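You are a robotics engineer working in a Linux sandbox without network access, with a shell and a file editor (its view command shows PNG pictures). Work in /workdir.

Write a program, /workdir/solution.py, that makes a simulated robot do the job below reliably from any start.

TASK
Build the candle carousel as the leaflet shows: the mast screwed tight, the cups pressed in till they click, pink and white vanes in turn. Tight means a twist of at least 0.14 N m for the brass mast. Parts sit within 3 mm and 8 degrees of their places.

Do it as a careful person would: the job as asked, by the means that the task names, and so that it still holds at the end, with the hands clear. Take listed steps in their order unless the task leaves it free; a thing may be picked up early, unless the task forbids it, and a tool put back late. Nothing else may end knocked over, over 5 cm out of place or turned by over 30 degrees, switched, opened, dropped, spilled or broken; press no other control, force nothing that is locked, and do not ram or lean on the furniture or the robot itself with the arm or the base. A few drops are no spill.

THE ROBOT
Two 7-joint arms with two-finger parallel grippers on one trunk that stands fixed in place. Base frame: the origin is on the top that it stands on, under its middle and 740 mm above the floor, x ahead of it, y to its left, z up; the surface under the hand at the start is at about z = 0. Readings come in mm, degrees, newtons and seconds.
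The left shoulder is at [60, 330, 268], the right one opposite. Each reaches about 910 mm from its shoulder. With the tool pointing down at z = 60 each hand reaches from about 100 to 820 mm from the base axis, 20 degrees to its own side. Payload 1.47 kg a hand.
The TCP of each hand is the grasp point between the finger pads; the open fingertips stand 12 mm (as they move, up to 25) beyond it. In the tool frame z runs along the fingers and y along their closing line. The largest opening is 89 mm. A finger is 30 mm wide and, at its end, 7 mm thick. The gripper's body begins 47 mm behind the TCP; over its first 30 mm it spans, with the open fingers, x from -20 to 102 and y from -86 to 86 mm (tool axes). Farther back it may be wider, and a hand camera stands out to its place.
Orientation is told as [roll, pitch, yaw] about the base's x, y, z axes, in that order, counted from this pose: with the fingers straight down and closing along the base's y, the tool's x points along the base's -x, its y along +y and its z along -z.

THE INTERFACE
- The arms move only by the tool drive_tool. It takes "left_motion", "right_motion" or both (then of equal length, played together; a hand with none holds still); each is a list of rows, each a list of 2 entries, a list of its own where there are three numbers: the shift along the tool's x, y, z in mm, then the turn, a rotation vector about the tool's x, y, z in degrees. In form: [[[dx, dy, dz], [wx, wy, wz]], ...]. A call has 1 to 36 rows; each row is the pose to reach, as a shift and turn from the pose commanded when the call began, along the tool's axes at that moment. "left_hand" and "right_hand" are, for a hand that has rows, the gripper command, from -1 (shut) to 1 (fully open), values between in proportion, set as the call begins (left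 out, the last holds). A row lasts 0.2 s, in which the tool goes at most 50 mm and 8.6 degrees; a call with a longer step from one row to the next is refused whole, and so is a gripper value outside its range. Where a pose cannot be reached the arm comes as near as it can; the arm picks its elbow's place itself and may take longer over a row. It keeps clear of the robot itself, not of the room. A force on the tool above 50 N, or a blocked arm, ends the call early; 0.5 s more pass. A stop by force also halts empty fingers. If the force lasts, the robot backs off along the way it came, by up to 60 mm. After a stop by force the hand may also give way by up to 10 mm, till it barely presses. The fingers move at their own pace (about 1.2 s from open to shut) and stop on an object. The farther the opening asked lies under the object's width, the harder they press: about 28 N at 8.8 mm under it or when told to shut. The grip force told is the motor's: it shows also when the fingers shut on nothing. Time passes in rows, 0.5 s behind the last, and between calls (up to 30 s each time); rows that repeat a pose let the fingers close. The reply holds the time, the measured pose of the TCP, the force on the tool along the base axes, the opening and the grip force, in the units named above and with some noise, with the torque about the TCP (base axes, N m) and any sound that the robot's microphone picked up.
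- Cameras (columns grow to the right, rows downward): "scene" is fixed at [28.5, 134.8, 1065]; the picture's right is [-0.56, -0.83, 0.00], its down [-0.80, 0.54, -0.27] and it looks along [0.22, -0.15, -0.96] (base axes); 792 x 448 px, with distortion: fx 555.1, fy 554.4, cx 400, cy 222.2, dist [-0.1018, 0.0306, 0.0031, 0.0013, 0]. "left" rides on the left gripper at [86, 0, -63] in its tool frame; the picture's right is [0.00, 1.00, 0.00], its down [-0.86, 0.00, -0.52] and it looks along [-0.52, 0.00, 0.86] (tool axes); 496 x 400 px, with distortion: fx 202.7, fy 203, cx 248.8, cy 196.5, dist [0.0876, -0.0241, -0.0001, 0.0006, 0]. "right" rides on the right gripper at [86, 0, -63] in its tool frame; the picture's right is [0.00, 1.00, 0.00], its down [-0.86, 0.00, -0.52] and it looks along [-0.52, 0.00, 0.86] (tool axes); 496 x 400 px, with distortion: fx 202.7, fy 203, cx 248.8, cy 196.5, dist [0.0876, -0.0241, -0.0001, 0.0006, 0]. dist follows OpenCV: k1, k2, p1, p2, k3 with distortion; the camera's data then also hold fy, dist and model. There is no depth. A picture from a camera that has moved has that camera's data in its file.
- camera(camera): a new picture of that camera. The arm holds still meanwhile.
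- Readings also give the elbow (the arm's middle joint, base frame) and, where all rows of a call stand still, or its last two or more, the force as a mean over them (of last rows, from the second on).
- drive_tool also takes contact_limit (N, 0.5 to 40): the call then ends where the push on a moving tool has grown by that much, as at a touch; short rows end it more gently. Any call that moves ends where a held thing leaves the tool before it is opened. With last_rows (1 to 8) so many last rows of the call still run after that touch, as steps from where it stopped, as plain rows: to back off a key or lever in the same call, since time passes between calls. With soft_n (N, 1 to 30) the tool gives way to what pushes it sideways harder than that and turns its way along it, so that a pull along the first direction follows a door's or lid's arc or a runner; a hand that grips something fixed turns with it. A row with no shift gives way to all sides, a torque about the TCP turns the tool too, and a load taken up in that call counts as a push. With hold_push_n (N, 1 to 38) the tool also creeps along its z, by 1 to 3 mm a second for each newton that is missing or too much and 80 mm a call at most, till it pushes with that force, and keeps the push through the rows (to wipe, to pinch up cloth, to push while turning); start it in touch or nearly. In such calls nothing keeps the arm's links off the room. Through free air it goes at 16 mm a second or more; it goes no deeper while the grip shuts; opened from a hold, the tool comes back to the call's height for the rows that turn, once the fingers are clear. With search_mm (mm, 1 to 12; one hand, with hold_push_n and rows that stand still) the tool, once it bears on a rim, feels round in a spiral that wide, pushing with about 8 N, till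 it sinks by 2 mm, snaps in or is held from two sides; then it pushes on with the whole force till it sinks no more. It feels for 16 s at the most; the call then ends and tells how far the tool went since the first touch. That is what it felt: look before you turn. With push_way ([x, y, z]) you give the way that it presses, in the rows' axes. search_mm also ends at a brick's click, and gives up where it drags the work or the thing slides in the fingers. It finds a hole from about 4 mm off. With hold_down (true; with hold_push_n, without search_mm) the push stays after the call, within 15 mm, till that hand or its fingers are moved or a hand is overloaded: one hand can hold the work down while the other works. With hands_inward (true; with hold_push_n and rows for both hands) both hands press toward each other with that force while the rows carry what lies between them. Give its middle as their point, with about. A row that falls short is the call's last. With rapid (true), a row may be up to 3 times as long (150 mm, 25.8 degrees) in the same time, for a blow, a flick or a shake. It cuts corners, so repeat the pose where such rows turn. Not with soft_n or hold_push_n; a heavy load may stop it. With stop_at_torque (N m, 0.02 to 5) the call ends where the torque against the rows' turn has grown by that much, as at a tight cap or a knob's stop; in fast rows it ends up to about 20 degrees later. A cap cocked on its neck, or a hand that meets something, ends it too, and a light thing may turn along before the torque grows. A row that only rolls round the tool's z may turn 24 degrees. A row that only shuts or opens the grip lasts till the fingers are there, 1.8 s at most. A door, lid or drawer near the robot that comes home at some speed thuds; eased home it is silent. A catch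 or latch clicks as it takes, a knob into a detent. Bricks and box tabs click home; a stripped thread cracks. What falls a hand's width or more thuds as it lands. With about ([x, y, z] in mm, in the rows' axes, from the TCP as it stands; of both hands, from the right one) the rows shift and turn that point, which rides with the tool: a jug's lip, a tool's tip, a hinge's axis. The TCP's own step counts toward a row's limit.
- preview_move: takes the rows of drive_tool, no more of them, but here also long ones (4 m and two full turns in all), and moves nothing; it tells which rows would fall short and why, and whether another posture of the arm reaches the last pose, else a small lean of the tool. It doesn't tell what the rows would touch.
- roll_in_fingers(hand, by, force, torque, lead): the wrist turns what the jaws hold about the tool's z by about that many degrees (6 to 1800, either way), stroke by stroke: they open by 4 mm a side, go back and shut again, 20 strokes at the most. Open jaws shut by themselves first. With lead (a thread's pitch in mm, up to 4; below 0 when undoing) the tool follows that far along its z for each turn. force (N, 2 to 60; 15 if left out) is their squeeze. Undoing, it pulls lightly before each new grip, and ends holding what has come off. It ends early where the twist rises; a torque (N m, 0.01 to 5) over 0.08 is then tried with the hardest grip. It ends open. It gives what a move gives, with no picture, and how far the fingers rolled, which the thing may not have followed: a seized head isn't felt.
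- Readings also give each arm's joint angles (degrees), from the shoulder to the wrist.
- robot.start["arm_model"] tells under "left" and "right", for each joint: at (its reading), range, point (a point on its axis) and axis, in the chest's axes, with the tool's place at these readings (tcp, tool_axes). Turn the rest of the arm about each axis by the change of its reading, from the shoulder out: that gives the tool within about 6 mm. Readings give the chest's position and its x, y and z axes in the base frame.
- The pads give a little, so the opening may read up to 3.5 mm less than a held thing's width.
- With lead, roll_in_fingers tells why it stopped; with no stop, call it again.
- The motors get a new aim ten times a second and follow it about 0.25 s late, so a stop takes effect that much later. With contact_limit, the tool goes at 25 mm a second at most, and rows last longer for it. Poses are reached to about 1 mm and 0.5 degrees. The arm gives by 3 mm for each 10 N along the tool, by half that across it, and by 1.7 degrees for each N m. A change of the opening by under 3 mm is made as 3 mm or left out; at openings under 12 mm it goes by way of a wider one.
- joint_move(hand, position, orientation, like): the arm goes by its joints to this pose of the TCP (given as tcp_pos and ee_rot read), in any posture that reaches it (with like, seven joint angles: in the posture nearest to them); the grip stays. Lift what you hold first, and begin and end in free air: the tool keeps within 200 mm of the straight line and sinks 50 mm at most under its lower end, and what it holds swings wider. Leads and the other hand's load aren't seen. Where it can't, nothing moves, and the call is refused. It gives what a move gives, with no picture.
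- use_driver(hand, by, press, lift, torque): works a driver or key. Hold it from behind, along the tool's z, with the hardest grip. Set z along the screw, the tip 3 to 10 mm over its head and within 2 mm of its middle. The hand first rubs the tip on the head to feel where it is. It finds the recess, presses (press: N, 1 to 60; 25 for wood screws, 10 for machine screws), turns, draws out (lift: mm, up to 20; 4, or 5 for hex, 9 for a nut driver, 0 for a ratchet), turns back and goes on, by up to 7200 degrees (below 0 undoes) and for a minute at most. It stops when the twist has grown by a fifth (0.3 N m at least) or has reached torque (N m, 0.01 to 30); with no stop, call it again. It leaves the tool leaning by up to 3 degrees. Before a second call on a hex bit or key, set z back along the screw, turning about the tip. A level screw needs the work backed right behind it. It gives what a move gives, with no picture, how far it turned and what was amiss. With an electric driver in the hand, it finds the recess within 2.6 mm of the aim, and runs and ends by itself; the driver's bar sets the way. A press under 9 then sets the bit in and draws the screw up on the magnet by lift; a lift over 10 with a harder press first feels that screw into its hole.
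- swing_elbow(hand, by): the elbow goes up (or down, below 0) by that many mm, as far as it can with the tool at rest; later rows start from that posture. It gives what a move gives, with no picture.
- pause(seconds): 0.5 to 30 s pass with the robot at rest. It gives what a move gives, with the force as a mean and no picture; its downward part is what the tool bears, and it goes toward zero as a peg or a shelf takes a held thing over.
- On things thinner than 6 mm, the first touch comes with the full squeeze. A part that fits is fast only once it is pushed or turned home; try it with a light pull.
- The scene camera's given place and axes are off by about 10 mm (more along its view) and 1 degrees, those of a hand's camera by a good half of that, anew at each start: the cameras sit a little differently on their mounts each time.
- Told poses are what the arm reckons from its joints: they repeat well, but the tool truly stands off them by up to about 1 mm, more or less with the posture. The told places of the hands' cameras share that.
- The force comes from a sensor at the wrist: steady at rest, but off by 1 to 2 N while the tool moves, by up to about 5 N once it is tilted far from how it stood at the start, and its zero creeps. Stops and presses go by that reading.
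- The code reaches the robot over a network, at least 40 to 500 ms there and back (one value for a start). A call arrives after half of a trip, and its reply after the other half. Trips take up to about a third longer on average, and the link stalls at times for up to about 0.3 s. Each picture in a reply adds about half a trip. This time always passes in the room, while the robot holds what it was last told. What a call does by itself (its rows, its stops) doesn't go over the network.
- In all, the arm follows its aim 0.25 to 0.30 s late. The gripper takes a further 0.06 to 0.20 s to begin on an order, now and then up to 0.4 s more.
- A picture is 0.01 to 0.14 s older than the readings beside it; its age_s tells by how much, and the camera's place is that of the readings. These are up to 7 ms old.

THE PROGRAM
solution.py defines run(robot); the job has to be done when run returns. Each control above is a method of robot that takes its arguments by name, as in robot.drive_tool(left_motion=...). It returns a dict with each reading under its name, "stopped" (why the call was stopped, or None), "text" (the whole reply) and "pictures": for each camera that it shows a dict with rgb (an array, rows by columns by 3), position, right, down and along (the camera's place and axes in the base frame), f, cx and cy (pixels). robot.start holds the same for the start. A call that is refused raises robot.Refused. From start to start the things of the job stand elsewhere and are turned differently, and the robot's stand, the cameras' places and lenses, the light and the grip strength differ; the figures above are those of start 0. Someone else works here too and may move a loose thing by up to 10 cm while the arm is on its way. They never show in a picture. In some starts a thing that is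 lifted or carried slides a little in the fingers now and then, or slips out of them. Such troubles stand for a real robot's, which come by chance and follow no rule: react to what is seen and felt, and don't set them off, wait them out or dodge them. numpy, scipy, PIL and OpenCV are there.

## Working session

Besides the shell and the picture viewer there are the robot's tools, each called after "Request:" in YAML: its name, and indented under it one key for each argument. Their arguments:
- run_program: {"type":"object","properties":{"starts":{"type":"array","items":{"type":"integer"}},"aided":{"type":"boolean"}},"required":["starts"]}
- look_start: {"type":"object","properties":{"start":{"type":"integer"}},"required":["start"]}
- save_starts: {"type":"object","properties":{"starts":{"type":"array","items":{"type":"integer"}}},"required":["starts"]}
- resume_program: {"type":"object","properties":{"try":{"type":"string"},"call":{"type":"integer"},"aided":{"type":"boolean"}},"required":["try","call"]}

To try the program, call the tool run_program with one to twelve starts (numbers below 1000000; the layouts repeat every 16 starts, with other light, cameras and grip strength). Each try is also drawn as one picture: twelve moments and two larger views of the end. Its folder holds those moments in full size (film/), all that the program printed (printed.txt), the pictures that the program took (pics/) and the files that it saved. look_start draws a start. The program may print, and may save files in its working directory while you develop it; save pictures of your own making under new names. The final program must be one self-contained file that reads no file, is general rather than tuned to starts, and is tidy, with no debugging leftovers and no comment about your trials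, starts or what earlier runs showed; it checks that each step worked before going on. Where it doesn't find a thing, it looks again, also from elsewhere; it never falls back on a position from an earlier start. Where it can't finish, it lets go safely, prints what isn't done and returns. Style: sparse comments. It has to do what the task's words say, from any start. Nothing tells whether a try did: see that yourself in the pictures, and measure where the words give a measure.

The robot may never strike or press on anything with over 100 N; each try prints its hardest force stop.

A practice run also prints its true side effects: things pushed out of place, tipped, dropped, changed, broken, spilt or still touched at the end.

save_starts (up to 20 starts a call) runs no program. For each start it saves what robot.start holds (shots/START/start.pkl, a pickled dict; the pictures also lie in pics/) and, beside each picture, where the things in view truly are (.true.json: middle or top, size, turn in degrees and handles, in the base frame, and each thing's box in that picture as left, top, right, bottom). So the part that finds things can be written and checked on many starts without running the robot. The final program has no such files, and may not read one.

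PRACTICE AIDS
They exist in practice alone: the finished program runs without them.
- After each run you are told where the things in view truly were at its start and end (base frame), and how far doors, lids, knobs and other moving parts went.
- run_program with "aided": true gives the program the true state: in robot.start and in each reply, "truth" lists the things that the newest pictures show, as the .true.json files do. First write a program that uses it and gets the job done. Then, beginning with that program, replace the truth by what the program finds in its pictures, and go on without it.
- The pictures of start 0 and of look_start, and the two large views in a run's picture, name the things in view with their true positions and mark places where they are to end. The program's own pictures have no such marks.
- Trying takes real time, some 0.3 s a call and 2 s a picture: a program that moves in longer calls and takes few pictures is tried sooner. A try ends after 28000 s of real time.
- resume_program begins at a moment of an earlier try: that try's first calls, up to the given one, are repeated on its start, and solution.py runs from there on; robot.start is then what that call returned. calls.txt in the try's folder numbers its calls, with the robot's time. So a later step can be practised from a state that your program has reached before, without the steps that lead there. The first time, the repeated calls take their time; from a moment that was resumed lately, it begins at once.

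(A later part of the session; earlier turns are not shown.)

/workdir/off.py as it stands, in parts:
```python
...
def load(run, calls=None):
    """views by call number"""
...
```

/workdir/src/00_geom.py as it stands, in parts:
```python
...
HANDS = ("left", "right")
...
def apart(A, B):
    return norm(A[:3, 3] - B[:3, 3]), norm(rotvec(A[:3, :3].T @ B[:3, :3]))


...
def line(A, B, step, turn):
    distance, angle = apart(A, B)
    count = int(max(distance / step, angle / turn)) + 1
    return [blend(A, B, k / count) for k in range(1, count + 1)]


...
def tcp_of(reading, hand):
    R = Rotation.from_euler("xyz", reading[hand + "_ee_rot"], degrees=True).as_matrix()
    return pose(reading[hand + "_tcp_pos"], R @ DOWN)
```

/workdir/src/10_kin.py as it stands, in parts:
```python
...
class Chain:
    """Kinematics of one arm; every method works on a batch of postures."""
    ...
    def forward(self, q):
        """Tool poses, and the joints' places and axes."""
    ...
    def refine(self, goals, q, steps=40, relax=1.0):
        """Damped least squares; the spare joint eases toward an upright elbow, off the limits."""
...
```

```bash
cd /workdir && cat src/30_vision.py src/35_find.py src/40_room.py
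```

```text
# ---------------------------------------------------------------- seeing

def ramp(x, start, end):
    return np.clip((x - start) / (end - start), 0, 1)


def band(x, low, high, soft):
    return np.minimum(ramp(x, low - soft, low + soft), ramp(x, high + soft, high - soft))


def colour_score(name, a, b, light):
    """0..1 from log(R/G), log(B/G) and log(G), all taken against the green mat."""
    grain = b + 1.7 * (a - 0.4) - 0.2 * (light + 0.3)
    terms = {
        "mat": lambda: (band(0.83 * a + 0.55 * b, -0.13, 0.085, 0.03), band(0.83 * b - 0.55 * a, -0.08, 0.08, 0.03)),
        "white": lambda: (band(0.83 * a + 0.55 * b, 0.095, 0.32, 0.03), band(0.83 * b - 0.55 * a, -0.085, 0.08, 0.03),
                          ramp(light, -0.85, -0.6)),
        "pink": lambda: (band(a, 0.36, 1.1, 0.08), ramp(b - 0.12 * a, 0.06, 0.14), ramp(light, -1.5, -1.2)),
        "red": lambda: (ramp(a, 0.7, 0.95), band(b, -0.35, 0.22, 0.06)),
        "brass": lambda: (band(a, 0.17, 1.0, 0.06), ramp(b, -0.42, -0.62)),
        "gilt": lambda: (band(a, 0.17, 1.0, 0.06), ramp(b, -0.1, -0.22)),
        "wood": lambda: (band(a, 0.23, 0.75, 0.06), ramp(grain, -0.06, -0.14), band(b, -0.58, -0.05, 0.04)),
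        "walnut": lambda: (band(a, 0.29, 0.68, 0.06), ramp(grain, -0.15, -0.07), ramp(b, 0.15, 0.07), ramp(light, 0.25, 0.1)),
        "green": lambda: (ramp(a, -0.08, -0.17), ramp(b, -0.06, -0.15)),
        "black": lambda: (ramp(light, -0.55, -0.8), band(a, 0.0, 0.33, 0.04), band(b, -0.04, 0.35, 0.04)),
    }
    return functools.reduce(np.minimum, terms[name]()).astype(np.float32)


def sample(image, uv):
    uv = np.asarray(uv, np.float32)
    return cv2.remap(image, uv[..., 0], uv[..., 1], cv2.INTER_LINEAR, borderMode=cv2.BORDER_REPLICATE)


class Eye:
    """What is learnt about one camera: its mounting error and its colour cast."""

    def __init__(self):
        self.fix = np.eye(4)
        self.cast = np.array([-0.2, -0.18, 4.9])


class View:
    def __init__(self, picture, eye, tool=None, gap=None):
        axes = np.column_stack([picture["right"], picture["down"], picture["along"]])
        self.told = pose(picture["position"], Rotation.from_matrix(axes).as_matrix())
        self.eye, self.tool, self.gap = eye, tool, gap
        self.rgb = np.asarray(picture["rgb"], np.uint8)
        self.size = np.array(self.rgb.shape[1::-1])
        self.focal = np.array([picture["f"], picture.get("fy", picture["f"])], float)
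        self.middle = np.array([picture["cx"], picture["cy"]], float)
        self.dist = np.array(picture.get("dist", np.zeros(5)), float)
        self.scores = {}
        tones = self.tones()[::3, ::3].reshape(-1, 3)
        cast = eye.cast
        for width in (0.11, 0.07, 0.05):
            mat = (np.abs(tones[:, :2] - cast[:2]) < width).all(1) & (tones[:, 2] > 4)
            if mat.mean() < 0.08:
                break
            cast = np.median(tones[mat], axis=0)
        self.cast = eye.cast = cast
        self.blind = self.own_hand()

    @property
    def camera(self):
        return self.told @ self.eye.fix

    def tones(self):
        log = np.log(cv2.GaussianBlur(self.rgb.astype(np.float32), (0, 0), 0.7) + 4)
        log[..., 0] -= log[..., 1]
        log[..., 2] -= log[..., 1]
        return log[..., [0, 2, 1]]

    def score(self, name):
        """The colour's score for each pixel, 0 to 255."""
        if name not in self.scores:
            a, b, light = np.moveaxis(self.tones() - self.cast.astype(np.float32), 2, 0)
            self.scores[name] = (255 * colour_score(name, a, b, light)).astype(np.uint8)
        return self.scores[name]

    def near(self, name):
        """The best score within two pixels."""
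        if (name,) not in self.scores:
            self.scores[name,] = cv2.dilate(self.score(name), np.ones((5, 5)))
        return self.scores[name,]

    def own_hand(self):
        blind = np.zeros(self.rgb.shape[:2], np.uint8)
        if self.tool is not None:
            pads, links = fingers(round(self.gap))
            zone = cv2.dilate(self.draw(pads.pieces + links.pieces, self.tool), np.ones((31, 31), np.uint8))
            dark = cv2.morphologyEx((self.score("black") > 110).astype(np.uint8), cv2.MORPH_OPEN, np.ones((3, 3), np.uint8))
            blind = cv2.morphologyEx(dark & zone, cv2.MORPH_CLOSE, np.ones((5, 5), np.uint8))
            blind |= cv2.erode(self.draw(links.pieces, self.tool), np.ones((21, 21), np.uint8))
            blind |= self.draw([box((-19, 30), (-52, 52), (-60, -44))], self.tool)
        return cv2.dilate(blind, np.ones((3, 3), np.uint8))

    def behind(self, things, thing):
        """This view, blind where the other things stand before that one."""
        eye, view = self.camera[:3, 3], copy.copy(self)
        ray = thing.centre - eye
        for other in things:
            aside = norm(np.cross(other.centre - eye, unit(ray)))
            nearer = other is not thing and not other.shape.flat and (thing.shape.flat or norm(other.centre - eye) < norm(ray))
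            if nearer and aside < other.shape.radius + thing.shape.radius:
                view.blind = view.blind | self.draw(other.shape.pieces, other.T)
        return view

    def pixels(self, flat):
        k1, k2, p1, p2, k3 = self.dist
        x, y = np.clip(flat[..., 0], -5, 5), np.clip(flat[..., 1], -5, 5)
        r = np.minimum(x * x + y * y, 2.6)
        grow = 1 + r * (k1 + r * (k2 + r * k3))
        bent = [x * grow + 2 * p1 * x * y + p2 * (r + 2 * x * x), y * grow + p1 * (r + 2 * y * y) + 2 * p2 * x * y]
        return np.stack(bent, -1) * self.focal + self.middle

    def flatten(self, pts):
        local = apply(inv(self.camera), pts)
        return local[..., :2] / np.maximum(local[..., 2:], 1), local[..., 2]

    def project(self, pts):
        return self.pixels(self.flatten(pts)[0])

    def shows(self, uv, border=3):
        inside = ((uv > border) & (uv < self.size - 1 - border)).all(-1)
        col, row = np.moveaxis(np.clip(uv + 0.5, 0, self.size - 1).astype(int), -1, 0)
        return inside & (self.blind[row, col] == 0)

    def on_plane(self, uv, z):
        K = np.array([[self.focal[0], 0, self.middle[0]], [0, self.focal[1], self.middle[1]], [0, 0, 1]])
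        flat = cv2.undistortPoints(np.asarray(uv, float).reshape(-1, 1, 2), K, self.dist)[:, 0]
        rays = np.column_stack([flat, np.ones(len(flat))]) @ self.camera[:3, :3].T
        origin = self.camera[:3, 3]
        return origin + rays * ((z - origin[2]) / np.minimum(rays[:, 2:], -0.05))

    def draw(self, pieces, T):
        mask = np.zeros(self.rgb.shape[:2], np.uint8)
        steps = np.linspace(0, 1, 6)[:, None, None]
        for piece in pieces:
            flat, depth = self.flatten(apply(T, piece.vertices))
            if depth.max() > 5:
                hull = cv2.convexHull(flat.astype(np.float32))[:, 0]
                edge = (hull + steps * (np.roll(hull, -1, 0) - hull)).transpose(1, 0, 2).reshape(-1, 2)
                cv2.fillPoly(mask, [np.round(self.pixels(edge) * 8).astype(np.int32)], 1, shift=3)
        return mask


def outline(view, shape, T):
    """Points of the shape's silhouette and marks, with outward picture normals and colours."""
    loops = []
    facing = np.dot(T[:3, 2], unit(view.camera[:3, 3] - T[:3, 3])) > 0.45
    for vertices, colour in [(p.vertices, p.colour) for p in shape.pieces] + [(m, "mark") for m in shape.marks if facing]:
        flat, depth = view.flatten(apply(T, vertices))
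        if depth.min() > 10:
            order = cv2.convexHull(flat.astype(np.float32), returnPoints=False)[:, 0]
            corners = flat[order] * view.focal[0]
            sides = np.roll(corners, -1, 0) - corners
            loops.append((vertices[order], depth[order], corners, sides, unit(sides[:, ::-1] * [1, -1]), colour))
    found = [(np.zeros((0, 3)), np.zeros((0, 2)), np.zeros(0, "U8"))]
    for loop in loops:
        vertices, depth, corners, sides, normals, colour = loop
        if colour is None:
            continue
        run = np.concatenate([[0], np.cumsum(np.linalg.norm(sides, axis=1))])
        at = np.arange(0.9, run[-1], max(2.0, run[-1] / 260))
        i = np.searchsorted(run, at) - 1
        j, s = (i + 1) % len(corners), (at - run[i]) / (run[i + 1] - run[i])
        spots = corners[i] + s[:, None] * sides[i] + 1.2 * normals[i]
        free = np.ones(len(at), bool)
        for other in loops:
            if other is not loop and other[5] != "mark":
                above = other[0][:, 2].min() >= vertices[:, 2].max() - 0.01
                if above or colour != "mark":
                    free &= (spots @ other[4].T - (other[2] * other[4]).sum(1)).max(1) > 0
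        s = s * depth[i] / (s * depth[i] + (1 - s) * depth[j])
        pts = vertices[i] + s[:, None] * (vertices[j] - vertices[i])
        found.append((pts[free], normals[i][free], np.full(free.sum(), colour, "U8")))
    return [np.concatenate(part) for part in zip(*found)]


def find_edges(view, shape, T, reach):
    """Model points, normals, the pixels where their edges are seen and their weights, and how many were looked for."""
    pts, normals, colours = outline(view, shape, T)
    uv = view.project(apply(T, pts))
    seen = view.shows(uv - 2 * normals) & view.shows(uv + 2.5 * normals)
    pts, normals, colours, uv = pts[seen], normals[seen], colours[seen], uv[seen]
    if not len(pts):
        return pts, normals, uv, np.zeros(0), 0
    steps = np.arange(-reach - 2, reach + 2.1, 0.5)
    lines = uv[:, None] + steps[:, None] * normals[:, None]
    rgb = sample(view.rgb, lines).astype(np.float32)
    inside = np.zeros(lines.shape[:2], np.float32)
    for colour in set(colours):
        rows = colours == colour
        if colour == "mark":
            inside[rows] = -2.2 * np.log(rgb[rows, :, 0] + 10)
        else:
            inside[rows] = sample(view.score(colour), lines[rows]) / 255
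    drop = (inside[:, 1:-7] + inside[:, 2:-6] - inside[:, 6:-2] - inside[:, 7:-1]) / 2
    change = np.linalg.norm(rgb[:, 3:-5] - rgb[:, 5:-3], axis=2)
    merit = np.minimum(drop, 1) * np.sqrt(change + 2) * (1 - 0.4 * (steps[4:-4] / reach) ** 2)
    best, rows = merit.argmax(1), np.arange(len(pts))
    window = rgb[rows[:, None], best[:, None] + np.arange(9)]
    axis = window[:, :2].mean(1) - window[:, -2:].mean(1)
    slope = np.maximum(((window[:, :-1] - window[:, 1:]) * axis[:, None]).sum(2), 0) ** 2
    offset = steps[4:-4][best] + slope @ np.arange(-1.75, 2, 0.5) / (slope.sum(1) + 1e-6)
    hit = uv + offset[:, None] * normals
    good = (drop[rows, best] > 0.35) & view.shows(hit + 2 * normals)
    return pts[good], normals[good], hit[good], np.where(colours[good] == "mark", 4.0, 1.0), len(pts)


def pad_edges(view, reach):
    """The edges of the hand's own open fingers."""
    bare = copy.copy(view)
    bare.blind = np.zeros_like(view.blind)
    pts, normals, hit, trust, count = find_edges(bare, SHAPES["pads"], view.tool, reach)
    free = pts[:, 2] > np.where(pts[:, 0] > 0, -2, -19)
    return pts[free], normals[free], hit[free], trust[free], count


class Thing(Solid):
    def __init__(self, kind, T):
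        super().__init__(SHAPES[kind], T)
        self.kind, self.quality, self.host, self.seat = kind, 0.0, None, None

    def covers(self, point):
        return self.distance(point[None])[0] < 6

    def clashes(self, other):
        """Whether both are readings of one and the same thing."""
        if self.shape.flat != other.shape.flat:
            return False
        return (other.distance(apply(self.T, self.shape.points)) < 2).mean() > 0.2


FIXED = 1e-4
FREE = (30, 30, 30, 25, 25, 25)
UPRIGHT = (30, 30, 30, FIXED, FIXED, 25)
STANDING = (30, 30, FIXED, FIXED, FIXED, 25)
HANGING = (30, 30, FIXED, 0.5, 0.5, 25)


def fit(things, views, loose=FREE, axes=np.eye(3), reaches=(7, 4, 2.5, 2), eyes=()):
    """Moves the things, and the mounts of these eyes, till their outlines lie on the edges seen.

    loose tells how far each may move along and about the given axes (mm and degrees).
    """
    count = 6 * (len(things) + len(eyes))
    stiffness = np.concatenate([np.resize(loose, 6 * len(things)), np.tile([6, 6, 12, 0.7, 0.7, 0.7], len(eyes))]) ** -2.0
    moved = np.zeros(count)
    for reach in reaches:
        edges = [(k, v, find_edges(v, t.shape, t.T, reach)) for k, t in enumerate(things) for v in views]
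        edges += [(None, v, pad_edges(v, reach)) for v in views if v.eye in eyes and v.gap > 88]
        for _ in range(3):
            H, g = np.diag(stiffness), stiffness * moved
            for k, view, (pts, normals, hit, trust, _) in edges:
                if not len(pts):
                    continue
                world, camera = apply(view.tool if k is None else things[k].T, pts), view.camera
                flat, depth = view.flatten(world)
                miss = ((view.pixels(flat) - hit) * normals).sum(1)
                pull = np.column_stack([normals, -(normals * flat).sum(1)]) * (view.focal[0] / depth)[:, None]
                J = np.zeros((len(pts), count))
                if k is not None:
                    outer, up = pull @ camera[:3, :3].T, things[k].T[:3, 2]
                    spin = np.radians(np.cross(world - things[k].centre, outer))
                    if things[k].shape.period <= 90:  # only its marks tell how a round thing is turned
                        spin -= np.outer((spin @ up) * ((trust == 1) | (things[k].shape.period == 0)), up)
                    J[:, 6 * k:6 * k + 6] = np.hstack([outer @ axes, spin @ axes])
                if view.eye in eyes:
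                    e = 6 * (len(things) + eyes.index(view.eye))
                    J[:, e:e + 6] = -np.hstack([pull, np.radians(np.cross(apply(inv(camera), world), pull))])
                weight = trust / (1 + (miss / (0.25 * reach)) ** 2)
                H += J.T @ (J * weight[:, None])
                g += J.T @ (miss * weight)
            step = -np.linalg.solve(H, g)
            moved += step
            for k, thing in enumerate(things):
                d = step[6 * k:6 * k + 6]
                thing.T = pose(thing.centre) @ nudge(np.concatenate([axes @ d[:3], axes @ d[3:]])) @ pose(-thing.centre) @ thing.T
            for k, eye in enumerate(eyes, len(things)):
                eye.fix = eye.fix @ nudge(step[6 * k:6 * k + 6])
    for thing in things:
        thing.quality = support(thing, views)


def support(thing, views, slack=1.0):
    """The share of the outline that lies on an edge of the right colour."""
    hits, total = 0.0, 12.0
    for view in views:
        pts, normals, hit, _, count = find_edges(view, thing.shape, thing.T, 2.5)
        miss = ((view.project(apply(thing.T, pts)) - hit) * normals).sum(1)
        hits, total = hits + np.exp(-0.5 * (miss / slack) ** 2).sum(), total + count
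    return hits / total


# ---------------------------------------------------------------- finding things

FLAT = ("base", "vane tray", "candle tray")
ROUND = ("hub", "mast", "deck", "cup", "candle")
VANES = ("pink vane", "white vane")
SURE = 0.48
STORED = {"mast": (TRAY_TOP, 5), "candle": (2, 14)}  # heights in the tray's sockets, and how far a fit may miss them
COUNTS = {"base": 1, "vane tray": 1, "candle tray": 1, "hub": 1, "mast": 1, "deck": 1, "cup": 4, "candle": 4,
          "pink vane": 3, "white vane": 3}
AREA_X, AREA_Y, CELL = (-40, 760), (-680, 940), 4.0
GRID = np.stack(np.meshgrid(np.arange(*AREA_X, CELL), np.arange(*AREA_Y, CELL), [0.0], indexing="ij"), -1)[:, :, 0]


def disc(radius):
    size = 2 * int(radius / CELL) + 1
    return cv2.getStructuringElement(cv2.MORPH_ELLIPSE, (size, size))


def best_views(views, point, count=5):
    def remoteness(view):
        ray = view.camera[:3, 3] - point
        return norm(ray) + norm(ray[:2])
    return sorted((v for v in views if v.shows(v.project(point), 12)), key=remoteness)[:count]


def overhead(views, colour, z):
    """For each cell of the table, how well the views agree on this colour at height z."""
    pts = GRID + z * EZ
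    total, weight = np.zeros(GRID.shape[:2]), np.zeros(GRID.shape[:2])
    for view in views:
        uv = view.project(pts)
        w = view.shows(uv) * ramp(unit(view.camera[:3, 3] - pts)[..., 2], 0.5, 0.75)
        total += w * sample(view.score(colour), uv) / 255
        weight += w
    return (total / np.maximum(weight, 1.3)).astype(np.float32)


def candidates(kind, views):
    """Places where a thing of this kind may lie, the likeliest first."""
    colour = SHAPES[kind].pieces[0].colour
    levels, blur = {"base": ((20,), 35), "hub": ((20, 45), 18), "deck": ((10, 24), 12), "candle": ((7, 20, 40), 3),
                    "mast": ((12, 35), 5)}.get(kind, ((10,), 50) if kind in FLAT else ((8, 18, 30, 42), 5))
    maps = []
    for z in levels:
        seen = overhead(views, colour, z)
        if colour == "white":
            seen -= cv2.morphologyEx(cv2.morphologyEx(seen, cv2.MORPH_CLOSE, disc(8)), cv2.MORPH_OPEN, disc(22))
        maps.append(cv2.GaussianBlur(seen, (0, 0), blur / CELL))
    best, level = np.max(maps, 0), np.argmax(maps, 0)
    peaks = np.argwhere((best >= cv2.dilate(best, disc(max(18, 1.5 * blur)))) & (best > 0.22))
    peaks = sorted(map(tuple, peaks), key=lambda ij: -best[ij])
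    return [GRID[ij] + levels[level[ij]] * EZ for ij in peaks]


def colour_field(views, colour, grid, others):
    """How far each grid point lies outside this colour, in mm, as a mean over the views."""
    total, weight = np.zeros(grid.shape[:3], np.float32), np.zeros(grid.shape[:3], np.float32)
    for view in views:
        taken = np.zeros_like(view.blind)
        for other in others:
            taken |= view.draw(other.shape.pieces, other.T)
        gaps = cv2.distanceTransform(((view.score(colour) < 110) | (taken > 0)).astype(np.uint8), cv2.DIST_L2, 3)
        gaps[taken > 0] = np.minimum(gaps[taken > 0], 3)
        flat, depth = view.flatten(grid.reshape(len(grid), -1, 3))
        uv = view.pixels(flat)
        shown = view.shows(uv).reshape(weight.shape)
        total += shown * np.minimum(sample(gaps, uv) * depth / view.focal[0], 40).reshape(weight.shape)
        weight += shown
    return (total + 1.0) / (weight + 0.1)


def guesses(shape, views, near, others, upright):
    """Poses at which the shape lies inside its colours in all views, the best first."""
    turns = np.array([rot(EZ, a) for a in np.linspace(0, shape.period, 48, endpoint=False)])
    if not upright:
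        turns = np.concatenate([turns, Rotation.random(700 if shape.period == 360 else 200, random_state=1).as_matrix()])
    places = near + np.random.default_rng(1).normal(size=(len(turns), 3)) * shape.radius * 0.2 * [1, 1, 0.3]
    if upright:
        places[:, 2] = shape.centre[2] + (0 if shape.flat else 6)
    cell = shape.radius / 26 + 0.6
    half = np.array([1.6, 1.6, 0.2 if shape.flat else 1.15]) * shape.radius + 12
    corner = np.append((near - half)[:2], max(near[2] - half[2], -4))
    axes = [np.arange(a, b, cell, dtype=np.float32) for a, b in zip(corner, near + half + EZ * shape.centre[2])]
    grid = np.stack(np.meshgrid(*axes, indexing="ij"), -1)
    fields = [colour_field(views, c, grid, others) for c in shape.colours]
    table = np.stack([np.stack([f] + list(np.gradient(f, cell)), -1) for f in fields])
    pts = np.concatenate([shape.probes[c] for c in shape.colours]) - shape.centre
    which = np.repeat(np.arange(len(fields)), len(pts) // len(fields))
    damping = np.diag([0.6, 0.6, 1e6 if shape.flat else 0.6] + [1e6 if upright else 0.3] * 2 + [0.3])
    for step in range(15):
        arms = pts @ turns.transpose(0, 2, 1)
        index = np.clip(np.round((arms + places[:, None] - corner) / cell).astype(int), 0, np.array(grid.shape[:3]) - 1)
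        found = table[which, index[..., 0], index[..., 1], index[..., 2]]
        sunk = np.maximum(-1 - arms[..., 2] - places[:, None, 2], 0)
        miss, slope = found[..., 0] + sunk, found[..., 1:] - (sunk > 0)[..., None] * EZ
        if step < 14:
            J = np.concatenate([slope, np.cross(arms, slope) / shape.radius], 2)
            weighted = (J / (1 + miss[..., None] / (3 * cell))).transpose(0, 2, 1)
            move = -np.linalg.solve(weighted @ J + damping, weighted @ miss[..., None])[..., 0]
            places = places + move[:, :3]
            turns = Rotation.from_rotvec(move[:, 3:] / shape.radius).as_matrix() @ turns
    poses, astray = [], np.linalg.norm((arms + places[:, None] - near)[..., :2], axis=2).min(1) / shape.radius
    for i in np.argsort(np.log1p(miss / cell).mean(1) + 3 * np.maximum(astray - 0.35, 0))[:120]:
        T = pose(places[i], turns[i]) @ pose(-shape.centre)
        if len(poses) < (10 if shape.period == 360 and not shape.flat else 4) and not any(same_pose(shape, T, p) for p in poses):
            poses.append(T)
    return poses


def same_pose(shape, A, B):
    turn = apart(A, B)[1] if shape.period == 360 else angle_between(A[:3, 2], B[:3, 2])
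    if 0 < shape.period < 360:
        turn += 2 * abs(wrap(bearing(A[:3, 0]) - bearing(B[:3, 0]), shape.period))
    return norm(apply(A, shape.centre) - apply(B, shape.centre)) < 0.25 * shape.radius and turn < 24


def misfit(thing, views):
    """The share of the thing's surface points that do not show their colour."""
    wrong = [[True]]
    for view in views:
        for colour, pts in thing.shape.probes.items():
            uv = view.project(apply(thing.T, pts))
            wrong.append(sample(view.near(colour), uv[None])[0][view.shows(uv)] < 110)
    return np.concatenate(wrong).mean()


def settle(thing, views, others=(), reaches=(4, 2.5, 2), loose=FREE):
    """Fits a thing whose pose is nearly known; a round thing that nearly stands is taken to stand."""
    views = [v.behind(others, thing) for v in views]
    fit([thing], views, STANDING if thing.shape.flat else loose, reaches=reaches)
    if loose is FREE and thing.kind in ROUND and thing.T[2, 2] > 0.97:
        stood = Thing(thing.kind, pose(thing.centre, rot(EZ, bearing(thing.T[:3, 0]))) @ pose(-thing.shape.centre))
        fit([stood], views, UPRIGHT, reaches=(3, 2))
        if stood.quality > 0.88 * thing.quality:
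            thing.T, thing.quality = stood.T.copy(), stood.quality
            level, within = STORED.get(thing.kind, (0, 0))
            if abs(stood.T[2, 3] - level) < within:
                stood.T[2, 3] = level
                fit([stood], views, STANDING, reaches=(5, 3, 2))
                if stood.quality > 0.86 * thing.quality:
                    thing.T, thing.quality = stood.T, max(stood.quality, thing.quality)


def seek(kind, views, near, others):
    """The best pose of such a thing near that place."""
    shape, best = SHAPES[kind], None
    others = [t for t in others if norm(t.centre - near) < 170 and (not t.shape.flat or (t.kind, kind) == ("base", "hub"))]
    for upright in (True, False):
        tries = [Thing(kind, T) for T in guesses(shape, views, near, others, upright)]
        for thing in tries:
            loose = STANDING if shape.flat else UPRIGHT if upright else FREE
            fit([thing], views, loose, reaches=(12, 8, 5, 3) if shape.flat else (6, 3))
        tries = sorted(tries, key=lambda t: -t.quality)[:4]
        for thing in tries:
            settle(thing, views, others)
        top = max(tries, key=lambda t: t.quality)
        if shape.flat:
            return min((t for t in tries if t.quality >= 0.85 * top.quality), key=lambda t: misfit(t, views))
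        if upright and kind in VANES and (top.quality < 0.6 or top.T[2, 2] < 0.98 or abs(top.T[2, 3] - RAIL_TOP) > 4):
            continue
        if best is None or top.quality > best.quality + 0.15:
            best = top
        if best.quality > 0.6:
            break
    return best


def find(kind, views, known, count, around=None, within=0):
    """Things of this kind that are not yet known, the surest first."""
    found = []
    places = [p for p in candidates(kind, views) if around is None or norm((p - around)[:2]) < within]
    places = places[:30 if kind in VANES else 10]
    while places and sum(t.quality > 0.66 and not any(t.clashes(u) for u in found[:k]) for k, t in enumerate(found)) < count:
        place, sure = places.pop(0), known + [t for t in found if t.quality > SURE]
        close = best_views(views, place)
        if len(close) > 1 and not any(t.kind == kind and t.covers(place) for t in sure):
            thing = seek(kind, close, place, sure)
            thing.quality *= min(1, 1.25 - misfit(thing, close))
            found.append(thing)
            if thing.quality > SURE and not thing.covers(place) and not any(thing.clashes(t) for t in sure):
                places.insert(0, place)
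    kept = []
    for thing in sorted(found, key=lambda t: -t.quality):
        if thing.quality > 0.25 and not any(thing.clashes(t) for t in known + kept):
            kept.append(thing)
    return kept


# ---------------------------------------------------------------- the room

def cell_of(pts):
    return np.clip(np.round((pts[:, :2] - GRID[0, 0, :2]) / CELL).astype(int), 0, np.array(GRID.shape[:2]) - 1)


def clearance(solids, pts, reach):
    out = np.full(len(pts), reach, float)
    low, high = pts.min(0) - reach, pts.max(0) + reach
    for solid in solids:
        centre, radius = solid.centre, solid.shape.radius
        if (centre > low - radius).all() and (centre < high + radius).all():
            near = np.flatnonzero(((pts - centre) ** 2).sum(1) < (radius + reach) ** 2)
            if len(near):
                out[near] = np.minimum(out[near], solid.distance(pts[near], reach))
    return out


class Room:
    """The things that are known, and a height map of all else on the table."""

    SPREADS = np.array([0, 4, 8, 12, 20, 32, 48, 64, 88], np.float32)

    def __init__(self):
        self.things, self.stale = [], True
        self.trunk = [Solid(Shape([turned([(38, 0), (38, 900)], sides=12), turned([(62, 0), (62, 20)], sides=12)]), pose())]
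        self.tops = np.zeros(GRID.shape[:2] + self.SPREADS.shape, np.float32)
        self.mat = np.zeros(GRID.shape[:2], bool)

    def of_kind(self, *kinds):
        return [t for t in self.things if t.kind in kinds]

    def loose(self, *kinds):
        return [t for t in self.of_kind(*kinds) if t.host is None]

    def carried_by(self, host):
        return [u for t in self.things if t.host is host for u in [t] + self.carried_by(t)]

    def move(self, thing, T):
        change = T @ inv(thing.T)
        for t in [thing] + self.carried_by(thing):
            t.T = change @ t.T

    def clearance(self, solids, pts, reach):
        above = np.minimum(pts[:, 2:] - self.tops[tuple(cell_of(pts).T)], self.SPREADS).max(1)
        return np.minimum(above, clearance(solids, pts, reach))

    def map_clutter(self, views, posts):
        """Space is free where some view looks through it onto the mat, the base or a tray."""
        def votes(masks, pts):
            pixels = [v.project(pts) for v in views]
            return sum(v.shows(uv) * sample(mask, uv).astype(int) for v, mask, uv in zip(views, masks, pixels))

        free = [cv2.morphologyEx((v.score("mat") > 110).astype(np.uint8), cv2.MORPH_OPEN, np.ones((3, 3))) for v in views]
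        mat = cv2.morphologyEx((votes(free, GRID) > 1).astype(np.uint8), cv2.MORPH_OPEN, disc(16))
        self.mat = mat > 0
        if mat.any():
            cv2.fillConvexPoly(mat, cv2.convexHull(cv2.findNonZero(mat)), 1)
        for view, mask in zip(views, free):
            for thing in self.of_kind(*FLAT):
                mask |= cv2.dilate(view.draw(thing.shape.pieces, thing.T), np.ones((7, 7)))
        solid = (votes(free, GRID) == 0) & (np.maximum.accumulate(cv2.erode(mat, disc(8)), 0) > 0) & (GRID[..., 0] > 20)
        for post in posts:
            solid &= np.linalg.norm((GRID - post)[..., :2], axis=2) > 85
        known = np.zeros(solid.shape, np.uint8)
        for thing in self.of_kind(*ROUND, *VANES):
            cv2.fillConvexPoly(known, cv2.convexHull(cell_of(apply(thing.T, thing.shape.points))[:, ::-1].astype(np.int32)), 1)
        solid = cv2.morphologyEx(solid.astype(np.uint8) & (1 - cv2.dilate(known, disc(9))), cv2.MORPH_OPEN, disc(5)) > 0
        # What no view can rule out is taken to rise steeply away from the robot.
        depth = np.cumsum(solid, 0)
        limit = np.minimum(45 + 1.6 * CELL * (depth - np.maximum.accumulate(depth * ~solid, 0)), 260)
        heights = np.zeros(solid.shape, np.float32)
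        for z in np.concatenate([np.arange(0, 60, 6), np.arange(60, 260, 14)]):
            cells = np.argwhere(solid & (limit > z))
            if len(cells):
                i, j = np.resize(cells, (len(cells) // 1000 + 1, 1000, 2)).transpose(2, 0, 1)
                hidden = votes(free, GRID[i, j] + z * EZ) == 0
                heights[i[hidden], j[hidden]] = z + (6 if z < 60 else 14)
        self.tops = np.stack([cv2.dilate(heights, disc(r)) for r in self.SPREADS], -1)
```

```bash
cd /workdir && cat devrun.py mk.sh tr.sh sk.sh; ls; nproc
```

```text
# ---------------------------------------------------------------- DEV
import pickle, time, traceback, os
np.set_printoptions(suppress=True, precision=1, linewidth=250)
class Spy:
    def __init__(self, robot):
        self.robot, self.start, self.Refused, self.log = robot, robot.start, robot.Refused, []
        self.f = open('trace.txt', 'w'); self.truth = None; self.n = CFG.get('call', 0); self.pics = 0
    def note(self, *a):
        print(*a, file=self.f, flush=True)
    def __getattr__(self, name):
        fn = getattr(self.robot, name)
        def call(**kw):
            try:
                r = fn(**kw)
            except self.Refused as e:
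                self.note('#', self.n, name, 'REFUSED', e); raise
            self.n += 1
            lite = {k: v for k, v in r.items() if k not in ('text',)}
            if r.get('pictures'):
                lite['pictures'] = {h: {**p, 'rgb': None} for h, p in r['pictures'].items()}; self.pics += 1
            self.log.append((name, {k: v for k, v in kw.items() if not k.endswith('motion')}, lite))
            if name == 'camera':
                self.truth = r.get('truth'); self.note('#', self.n, 'cam', kw['camera'][0], self.pics - 1); return r
            h = [h for h in HANDS if h + '_motion' in kw or kw.get('hand') == h][0]
            opts = ' '.join('%s=%s' % (k[:7], round(v, 2)) for k, v in kw.items() if isinstance(v, (int, float)))
            extra = [l[:75] for l in r.get('text', '').split('\n') if l.strip() and not l.startswith(('left_', 'right_', 'chest', 'time_s', 'left joints', 'right joints', 'taken', 'stops so', 'hardest'))]
            self.note('#', self.n, h[0].upper(), name[:5], len(kw.get(h + '_motion', [])), opts, 't%.0f' % r['time_s'], np.array(r[h + '_tcp_pos']), np.round(r[h + '_ee_rot']).astype(int), 'F', np.array(r[h + '_wrist_force']), 'g', r[h + '_finger_gap'], *[e.replace('the force on the tool changed by', 'TOUCH')[:60] for e in extra])
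            return r
        return call

def state_of(b):
    T = b.room.things
    return dict(things=[(t.kind, t.T, t.quality, T.index(t.host) if t.host else None, t.seat) for t in T], heights=b.room.tops[..., 0].copy(), mat=b.room.mat,
                arms=[(a.eye.fix, a.eye.cast, a.mount, a.parked, a.held and T.index(a.held), a.held and [g.T is a.grasp.T for g in grasps(a.held.kind)].index(True), a.grip) for a in b.arms],
                surveys=b.surveys, stale=b.room.stale, tight=b.tight, now={k: v for k, v in b.link.now.items() if k not in ('pictures', 'text')})

def restore(b, S):
    T = b.room.things = [Thing(k[0], pose(k[1][:3, 3], Rotation.from_matrix(k[1][:3, :3]).as_matrix())) for k in S['things']]
    for t, k in zip(T, S['things']): t.quality, t.host, t.seat = k[2], None if k[3] is None else T[k[3]], k[4]
    b.room.tops = np.stack([cv2.dilate(S['heights'], disc(r)) for r in Room.SPREADS], -1); b.room.mat = S['mat']
    for a, k in zip(b.arms, S['arms']):
        a.eye.fix, a.eye.cast, a.mount, a.parked = k[:4]; a.body = hand_body(a.mount); a.cloud.cache_clear()
        if k[4]: a.held = T[k[4]]; a.grasp = grasps(a.held.kind)[k[5]]; a.grip = k[6]
    b.surveys, b.room.stale, b.tight = S['surveys'], S['stale'], S['tight']

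def describe(x):
    if isinstance(x, Thing): return '%s@%s t%.0f y%.0f q%.2f' % (x.kind, x.centre, angle_between(x.T[:3, 2], EZ), bearing(x.T[:3, 0]), x.quality)
    if isinstance(x, Arm): return x.hand
    if isinstance(x, Grasp): return 'grasp(w%g z%s y%s)' % (x.width, np.round(x.T[:3, 2], 1), np.round(x.T[:3, 1], 1))
    if isinstance(x, Choice): return 'choice(%.1f %s %s tilt%.0f q%s)' % (x.cost, describe(x.arm), describe(x.grasp), angle_between(x.tool[:3, 2], -EZ), np.round(x.posture).astype(int))
    if isinstance(x, (str, bool, np.bool_)): return str(x)
    return ''

def watch(spy):
    states = {}
    def near_truth(t):
        c = [u for u in spy.truth or [] if t.kind.split()[-1] in u['name'].split()[-1] and norm(np.array(u['centre']) - t.centre) < 25]
        if not c: return ''
        u = min(c, key=lambda u: norm(np.array(u['centre']) - t.centre))
        return 'TRUE %s t%d y%d' % (np.array(u['centre']) - t.centre, u['tilt'], u['yaw'])
    def wrap_method(cls, name):
        fn = getattr(cls, name)
        def inner(self, *a, **k):
            if name in ('step', 'put', 'pass_over') and cls is Builder:
                states[spy.n] = state_of(self)
            if name == 'step':
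                spy.note('==== step at call', spy.n, self.steps_left()[0][0], 'cpu %.0f' % time.process_time())
                if CFG.get('until') and self.steps_left()[0][0].endswith(CFG['until']): raise KeyboardInterrupt
                CFG['steps'] = CFG.get('steps', 999) - 1
                if CFG['steps'] < 0: raise KeyboardInterrupt
            quiet = name in ('track', 'study_grip', 'best_pick', 'seated', 'step')
            if not quiet: spy.note('>>', name, *[describe(x) for x in a])
            g0 = a[0].grip if name == 'study_grip' else None
            try:
                r = fn(self, *a, **k)
            except Trouble as e:
                if not getattr(e, 'told', 0): spy.note('!! TROUBLE in', name, e); e.told = 1
                raise
            if name == 'track': spy.note('   ' + name, describe(a[0]), r, near_truth(a[0]))
            if name == 'study_grip':
                D = inv(a[0].grasp.T) @ a[0].grip
                spy.note('   grip', D[:3, 3], rotvec(D[:3, :3]), 'chg %.1f/%.1f' % apart(g0, a[0].grip), 'q%.2f' % support(a[0].held, [a[1]]), near_truth(a[0].held))
            if name == 'best_pick': spy.note('   best_pick', describe(self.thing), describe(r) if r else None)
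            if name == 'survey':
                spy.note('   found', ' '.join('%s:%.2f' % (t.kind[:4], t.quality) for t in self.room.things)); states[spy.n] = state_of(self)
                if CFG.get('survey_only'): raise KeyboardInterrupt
            return r
        setattr(cls, name, inner)
    for name in ('step', 'survey', 'track', 'study_grip', 'take', 'pass_over', 'put', 'reach_mast', 'twist', 'tighten', 'recover', 'lay_down', 'run_down'):
        if hasattr(Builder, name): wrap_method(Builder, name)
    wrap_method(Plan, 'best_pick')
    ins, snk = Builder.insert, Builder.sink
    def insert(self, arm, host, seat):
        self._g = lambda: levelled(host.T @ seat); return ins(self, arm, host, seat)
    def sink(self, arm, level):
        tip = arm.held.shape.low[2] * EZ; a = apply(inv(self._g()) @ arm.aim @ inv(arm.grip), tip)
        r = snk(self, arm, level); off = inv(self._g()) @ arm.held.T
        spy.note('   sink', arm.held.kind, 'aim', a[:2], 'at', apply(off, tip) - tip, 'IN' if r else 'miss', 'cam', np.round((inv(self._g()) @ arm.tool)[:2, 0])); return r
    Builder.insert, Builder.sink = insert, sink
    global in_place
    plain = in_place
    def in_place(kind, off):
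        if norm(off[:3, 3]) < 20: spy.note('   in_place', kind, off[:3, 3], rotvec(off[:3, :3]), plain(kind, off))
        return plain(kind, off)
    return states

def run(robot):
    spy = Spy(robot); states = watch(spy)
    if 'try' in CFG: spy.start = pickle.load(open('/workdir/runs/%s/log.pkl' % CFG['try'], 'rb'))['start']
    b = Builder(spy)
    b.link.now = robot.start
    for a in b.arms: a.aim = a.tool
    try:
        if 'try' in CFG:
            restore(b, pickle.load(open('/workdir/runs/%s/states.pkl' % CFG['try'], 'rb'))[CFG['call']])
            b.rise = lambda: None
        exec(open('/workdir/' + CFG['exp']).read(), {**globals(), 'b': b, 'spy': spy}) if 'exp' in CFG else b.build()
    except KeyboardInterrupt:
        pass
    except Exception:
        spy.note(traceback.format_exc()); print(traceback.format_exc()[-500:])
    finally:
        states['end'] = state_of(b)
        start = {**spy.start, 'pictures': {h: p for h, p in spy.start['pictures'].items() if h != 'scene'}}
        pickle.dump({'start': start, 'log': spy.log, 'first': CFG.get('call', 0)}, open('log.pkl', 'wb')); pickle.dump(states, open('states.pkl', 'wb'))
        print('calls', spy.n, 'pics', spy.pics, 'cpu %.0f' % time.process_time(), 'left', len(b.steps_left()))
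#!/bin/bash
# ./mk.sh            -> clean program;  ./mk.sh "{cfg}" -> dev build
cd /workdir
if [ -z "$1" ]; then cat src/*.py > solution.py; else (cat src/*.py; echo "CFG = $1"; cat devrun.py) > solution.py; fi
python -c "import ast;ast.parse(open('solution.py').read())"
#!/bin/bash
# ./tr.sh RUN s|a|e from to [width] : s = summary, e = events only, a = all calls (between call numbers)
f=$(ls -d runs/$1*| head -1)/trace.txt
awk -v a=${3:-0} -v b=${4:-99999} '/^# /{n=$2} n>=a&&n<=b{ if ($0 ~ /^# /) print; else print n": "$0}' $f | 
case $2 in
 s) grep -v "^#" | grep -v "best_pick\|>> recover\|found";;
 e) grep "TROUBLE\|>> take\|>> pass\|>> lay\|>> survey\|False\|Trace\|Error\|found" | sed -E 's/@\[[^]]*\]//; s/ q\[.*//; s/grasp\(//; s/ z\[.*\]\)//';;
 a) grep -v " cam \|best_pick" | sed -E 's/ drive / /; s/\((left|right) hand\)//; s/TOUCH.*/TOUCH/';;
esac | sed -E 's/  +/ /g; s/\[ /[/g; s/ \]/]/g' | cut -c1-${5:-150}
#!/bin/bash
# one line per insertion: kind, camera side, tries
for d in $(ls -d runs/$1*); do echo -n "${d#runs/}: "; grep "sink\|>> put" $d/trace.txt | grep -E "$2|>> put" | sed -E 's/[][]/ /g' | awk -v v=$3 '/>> put/{n=0;next} {o=($2=="pink"||$2=="white"); if(n++==0) printf " |%s%s(%d,%d)",substr($2,1,3),"",$(12+o),$(13+o); if(v) printf " %.1f,%.1f,%.0f%s",$(7+o),$(8+o),$(9+o),($(10+o)=="IN"?"*":""); else printf "%s",($(10+o)=="IN"?"*":".")}'; echo; done
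ba_test.py
cal.pkl
cal.py
colstat.py
dev.py
devrun.py
e1.py
ed.py
exp.py
exp_common.py
fs.py
known.pkl
mk.sh
mock.py
mont.py
off.py
pics
rect.py
runs
shapefit.py
shots
show.py
sk.sh
solution.py
src
start0
t1.py
t10.py
t11.py
t12.py
t13.py
t14.py
t15.py
t16.py
t17.py
t18.py
t19.py
t2.py
t20.py
t21.py
t22.py
t23.py
t24.py
t3.py
t30.py
t31.py
t32.py
t33.py
t34.py
t35.py
t36.py
t37.py
t4.py
t40.py
t41.py
t42.py
t43.py
t44.py
t45.py
t46.py
t47.py
t48.py
t49.py
t5.py
t6.py
t7.py
t8.py
t9.py
tab.py
tr.sh
v
why.py
2
```

```bash
cd /workdir && python - <<'E'
import pickle, numpy as np
np.set_printoptions(suppress=True, precision=0, linewidth=200)
L=pickle.load(open('runs/037_start6/log.pkl','rb'))['log']
for n in range(462,480):
    name,kw,r=L[n-1]
    if 'right_joint angles' in r: print(n,name,kw.get('hand',''),np.array(r['right_tcp_pos']),np.array(r['right_ee_rot']),np.array(r['right_joint angles']),np.array(r['right_elbow']))
E
./tr.sh 037_start7 s 1120 1175 170 | head -30
```

```text
462 drive_tool  [ 330. -649.  420.] [  0.   0. 170.] [-39.  -9.  -9.  95.  -2.  94. -38.] [  58. -339.  566.]
463 drive_tool  [ 330. -649.  420.] [  0.   0. 170.] [-39.  -9.  -9.  95.  -2.  94. -38.] [  58. -339.  566.]
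464 drive_tool  [ 330. -649.  420.] [  0.   0. 170.] [-39.  -9.  -9.  95.  -2.  94. -38.] [  58. -339.  566.]
465 drive_tool  [ 330. -649.  420.] [  0.   0. 170.] [-39.  -9.  -9.  95.  -2.  94. -38.] [  58. -339.  566.]
466 drive_tool  [ 330. -649.  420.] [  0.   0. 170.] [-39.  -9.  -9.  95.  -2.  94. -38.] [  58. -339.  566.]
467 drive_tool  [ 330. -649.  420.] [  0.   0. 170.] [-39.  -9.  -9.  95.  -2.  94. -38.] [  58. -339.  566.]
469 drive_tool  [ 330. -649.  420.] [  0.   0. 170.] [-39.  -9.  -9.  95.  -2.  94. -38.] [  58. -339.  566.]
471 drive_tool  [ 330. -649.  420.] [  0.   0. 170.] [-39.  -9.  -9.  95.  -2.  94. -38.] [  58. -339.  566.]
472 drive_tool  [ 343. -196.  309.] [  2.   1. 175.] [-21. -41.  34. 132.  20.  84.   9.] [ -80. -246.  517.]
473 drive_tool  [356. 256. 199.] [  0.  -0. 180.] [-88. -53. 124.  62.  42.  84.  45.] [ 94. -78. 423.]
474 drive_tool  [357. 255. 139.] [  0.  -0. 180.] [-86. -55. 126.  69.  43.  76.  43.] [ 85. -71. 413.]
1125: track hub@[343.1 -85.1 191.7] t1 y24 q0.45 True TRUE [0.9 1.1 0.3] t2 y-36
1125: in_place white vane [0.3 0.8 0.3] [2.6 6.1 -0.6] True
1125: ==== step at call 1125 mount a pink vane cpu 338
1134: track pink vane@[537.2 -338.1 7.9] t72 y-145 q0.84 True TRUE [-0.2 0.1 0.1] t73 y-145
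1134: >> take pink vane@[537.2 -338.1 7.9] t72 y-145 q0.84 choice(16.1 right grasp(w12 z[0. 1. -0.3] y[-1. -0. 0.]) tilt1 q[3 24 0 122 -1 36 -121]) 
1140: track pink vane@[537.3 -338.3 8.5] t73 y-145 q0.86 True TRUE [-0.3 0.3 -0.5] t73 y-145
1148: grip [-0.1 -0. -0.] [-0. -0.1 -0.] chg 0.2/0.0 q0.48 TRUE [-0.3 0.4 -0.6] t73 y-145
1148: >> pass_over right grasp(w12 z[-0. -0. -1.] y[0. 1. 0.])
1151: grip [-0.2 -0. -0.2] [-0. -0.1 -0.] chg 0.2/0.0 q0.44 TRUE [0.2 0.6 0.1] t49 y0
1167: grip [0.3 0. 1.4] [-0.1 -0.2 -0.1] chg 0.9/0.1 q0.31 TRUE [-0.5 -0.2 -0.5] t49 y0
1170: >> lay_down left
1174: !! TROUBLE in step the pink vane has to be taken afreshTraceback (most recent call last):
  File "<stdin>", line 5, in <module>
IndexError: list index out of range
```

```bash
cd /workdir && cat t49.py | head -30; cat > t50.py <<'E'
import pickle, numpy as np, glob, sys
exec(''.join(open(f).read() for f in sorted(glob.glob('src/*.py'))))
np.set_printoptions(suppress=True, precision=0, linewidth=200)
data=[]
for run in sorted(glob.glob('runs/03[5-7]_start*')):
    try: D=pickle.load(open(run+'/log.pkl','rb'))
    except Exception: continue
    if D['first']: continue
    ch={h:Chain(D['start'],h) for h in HANDS}
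    prev=D['start']
    for n,(name,kw,r) in enumerate(D['log']):
        if 'left_tcp_pos' not in r: continue
        if name=='drive_tool':
            for h in HANDS:
                A,B=tcp_of(prev,h),tcp_of(r,h)
                if np.dot(apart(A,B),[1,3])>120: data.append((run[5:],n+1,h,ch[h],A,B,np.array(prev[h+'_joint angles']),np.array(r[h+'_joint angles']),r['time_s']-prev['time_s']))
        prev=r
print(len(data))
pickle.dump([(d[:3]+d[4:]) for d in data],open('moves.pkl','wb'))
def follow(c,q,A,B,relax):
    A0=c.forward(q)[0][0]
    for T in line(A,B,14,5):
        q=c.refine((T@inv(A)@A0)[None] if 0 else T[None],[q],steps=8,relax=relax)[0][0]
    return q
sub=data[::4]
for relax in (0,0.03,0.1,0.3,1):
    e=np.array([follow(d[3],d[6],d[4],d[5],relax)-d[7] for d in sub])
    m=np.abs(e[:,2]); print(relax,np.percentile(m,[50,75,90,97,100]))
big=[d for d in data if abs(d[7][2])>45]
for d in big[:30]: print(d[:3],d[4][:3,3],d[5][:3,3],d[6],d[7],follow(d[3],d[6],d[4],d[5],0.1)[2],follow(d[3],d[6],d[4],d[5],0)[2])
E
python t50.py
```

```text
exec(open('mock.py').read().split("if __name__")[0])
np.set_printoptions(precision=0)
m,b=mocked('runs/037_start6','end'); arm=b.arms[1]; b.arms[0].parked=True
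print(arm.posture, arm.tool[:3,3]); solids=arm.obstacles()
def tell(T,q):
    pts,need=arm.cloud(89); r=[]
    for s in solids+[arm.column]:
        r.append((min((clearance([s],apply(T,pts),20)-need).min(),99),'hand',getattr(s,'kind',s.centre.round())))
        if s is not arm.column: c=clearance([s],arm.joints(q),88)-LINK_RADII; r.append((c.min(),'link%d'%c.argmin(),getattr(s,'kind',s.centre.round())))
    return min(r,key=lambda x:x[0])
print(tell(arm.tool,arm.posture))
for h in (200,270,340):
    c=arm.climb(arm.tool,h); w=arm.trace(c,arm.posture); print(h,[x[:3,3] for x in c],w and tell(w[0][-1],w[1][-1]), w and arm.passable(solids,*w,3,[0]))
print(arm.way_out(solids,arm.tool,arm.posture,340,3) is not None, arm.can_leave(arm.tool,arm.posture))
1055
0 [ 1.  1.  2.  3. 51.]
0.03 [ 1.  2.  4.  7. 46.]
0.1 [ 4.  7. 12. 22. 92.]
0.3 [  8.  16.  26.  43. 124.]
1 [ 13.  28.  41.  65. 136.]
('037_start2', 18, 'left') [262. 488. 281.] [232. 695. 281.] [  -3.  -42.  -32.  137.   -9.   89. -125.] [   0.  -12.  -65.  112.   -0.   84. -136.] -48.39491040058112 -64.036460849488
('037_start2', 25, 'right') [ 412. -226.  272.] [427. -45. 272.] [-18. -38.  29. 143.  23.  58. -17.] [-13. -20.  46. 128.  21.  53. -19.] 36.206643386632344 45.16139521092041
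('037_start2', 86, 'left') [434. 279. 281.] [417.  94. 281.] [-22. -30.  32. 135.   3.  63.  55.] [-12. -23.  45. 127.   4.  61.  55.] 37.15585268010847 46.106009521313005
('037_start2', 109, 'right') [ 433. -248.  340.] [414. -64. 340.] [-21. -30.  32. 125.   4.  72.  54.] [-14. -21.  48. 115.   4.  70.  53.] 38.901290655308834 47.70317406955112
('037_start2', 129, 'left') [424. 550. 106.] [425. 543.  88.] [-72.  25.  38. 112.  -1.  73. -44.] [ -80.   59.   53.   86.   -9.  100. -136.] 34.73005716550543 53.489053827924074
('037_start2', 140, 'left') [405. 497. 200.] [248.  56. 200.] [ -90.   45.   64.   97.    1.  104. -132.] [ -88.   16.  135.  133.    8.   75. -134.] 45.802997450798806 135.47677669270524
('037_start2', 146, 'left') [275.  56.  90.] [276.  56. 340.] [ -85.   -7.  127.  136.   25.   62. -155.] [ -85.   17.  133.  110.    7.   97. -130.] 117.57332857956656 132.33118173333168
('037_start2', 169, 'right') [ 330. -649.  420.] [ 418. -314.  271.] [-70. -10.  18.  95.   3.  94. -43.] [-53. -52.  46. 142.  35.  67.   1.] 39.36480244613777 46.11877243674343
('037_start2', 241, 'left') [330. 650. 420.] [332.  58. 114.] [-42.  -9.  -7.  95.  -1.  94. -39.] [-30. -21.  75. 143.  28.  46.  24.] 47.11649109382583 72.8065475336601
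('037_start2', 243, 'left') [332.  58. 114.] [328.  47. 114.] [-30. -21.  75. 143.  28.  46.  24.] [-20. -12.  67. 143.  16.  43. -26.] 51.38768526126859 66.73002060769466
('037_start2', 245, 'left') [328.  47. 114.] [318.  44. 113.] [-20. -12.  67. 143.  16.  43. -26.] [ -7. -10.  56. 144.  12.  42. -81.] 41.255914074818286 57.01354467773352
('037_start2', 248, 'right') [ 331. -650.  421.] [325.  60. 140.] [-41.  -9.  -8.  95.  -1.  94. -39.] [-51. -30. 100. 122.  36.  58.  29.] 48.591802282782595 103.01156610918285
('037_start2', 252, 'right') [342.  16. 134.] [342.  17. 340.] [-48. -28.  94. 128.  34.  55.  25.] [-34. -26.  68. 104.  24.  86.  31.] 67.9021500631079 68.45143708354492
('037_start2', 267, 'left') [433. 279. 280.] [416.  94. 281.] [-32. -34.  40. 135.  10.  64.  50.] [-22. -29.  53. 127.  12.  62.  48.] 45.35991612515217 53.49203971953803
('037_start2', 290, 'right') [ 434. -248.  340.] [415. -64. 340.] [-29. -33.  38. 125.   8.  73.  50.] [-21. -25.  53. 115.   9.  71.  48.] 45.06051315131963 53.019399560429356
('037_start2', 348, 'left') [366.  42. 497.] [383. 444. 208.] [ 40. -33.   5. 117.  -6.  61. -20.] [ 38. -38. -50. 142. -31.  69. -92.] -40.37345619485639 -50.21316098278567
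('037_start2', 369, 'left') [433. 444. 194.] [393. 496. 115.] [ 21.   5. -36. 116.  -3.  81. -14.] [  5.  20. -49. 121.  36.  83.  18.] -31.293787166275262 -48.15805209947826
('037_start2', 403, 'left') [549. 463. 254.] [456. 636. 282.] [ -1.  49. -28.  45.  11. 126. -16.] [ 16.  -7. -48. 117. -17.  58.  47.] -28.315619593504252 -46.64418475329231
('037_start2', 418, 'left') [223. 553. 280.] [198. 745. 280.] [ -30.  -37.  -26.  137.   -2.   84. -115.] [ -31.   -4.  -46.  111.   11.   78. -119.] -33.29078793841004 -45.15542544523523
('037_start2', 429, 'right') [ 410. -137.  340.] [416.  43. 340.] [-24. -38.  43. 126.  22.  70.  11.] [-30. -16.  70. 108.  12.  64.  12.] 59.87106052533991 70.69898637228965
('037_start2', 432, 'right') [416.  42. 272.] [357.  30. 273.] [-33. -15.  76. 117.  12.  52.  14.] [ -7. -16.  51. 123.  20.  59. -45.] 43.5991461399305 52.29308619362738
('037_start2', 575, 'left') [435. 279. 280.] [416.  94. 281.] [-29. -32.  37. 135.   7.  63.  52.] [-19. -26.  51. 127.   9.  62.  50.] 42.17345522882817 50.92356199697449
('037_start2', 662, 'left') [223. 553. 340.] [198. 745. 340.] [ -11.  -43.  -35.  127.   -9.   94. -103.] [  -4.  -10.  -69.  102.    4.   87. -111.] -55.26831166009477 -70.12155464877303
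('037_start2', 702, 'right') [330. 231. 176.] [354. 400. 255.] [ 44.  51.  31.  55. -10.  90.  31.] [ 30.  62.  61.  62. -14.  43. -52.] 45.150020372987335 60.656191609860514
('037_start2', 808, 'left') [434. 278. 280.] [416.  94. 280.] [-24. -31.  33. 135.   4.  63.  55.] [-14. -24.  48. 127.   6.  61.  53.] 38.32005664483022 47.295435859585346
('037_start2', 831, 'right') [ 433. -248.  340.] [415. -64. 340.] [-23. -31.  33. 125.   4.  72.  53.] [-15. -22.  49. 115.   5.  70.  52.] 40.2190862375754 48.965452769351636
('037_start4', 30, 'right') [ 416. -224.  283.] [429. -41. 282.] [-18. -38.  29. 141.  22.  60. -17.] [-14. -20.  47. 126.  20.  54. -18.] 36.41138513367524 45.98920121738099
('037_start4', 91, 'left') [311. -31. 186.] [319. -81. 246.] [  21.  -17.   37.  146.    0.   28. -151.] [ 13.   3.  46. 111.  -3.  66. -90.] 31.870084709264393 47.30608233369482
('037_start4', 95, 'right') [ 331. -650.  420.] [360.  -2. 199.] [-39.  -9. -10.  95.  -1.  94. -38.] [ 18.  34.  51.  89. -34. 108.  -9.] 29.87689494252353 51.90282344073739
('037_start4', 142, 'left') [371. -95. 114.] [366. -71. 164.] [ 46.  69.  35.  35. -33. 125.  -0.] [ -1.  19.  58. 114. -19.  57.   7.] 42.630666088871756 57.934112053474145
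```

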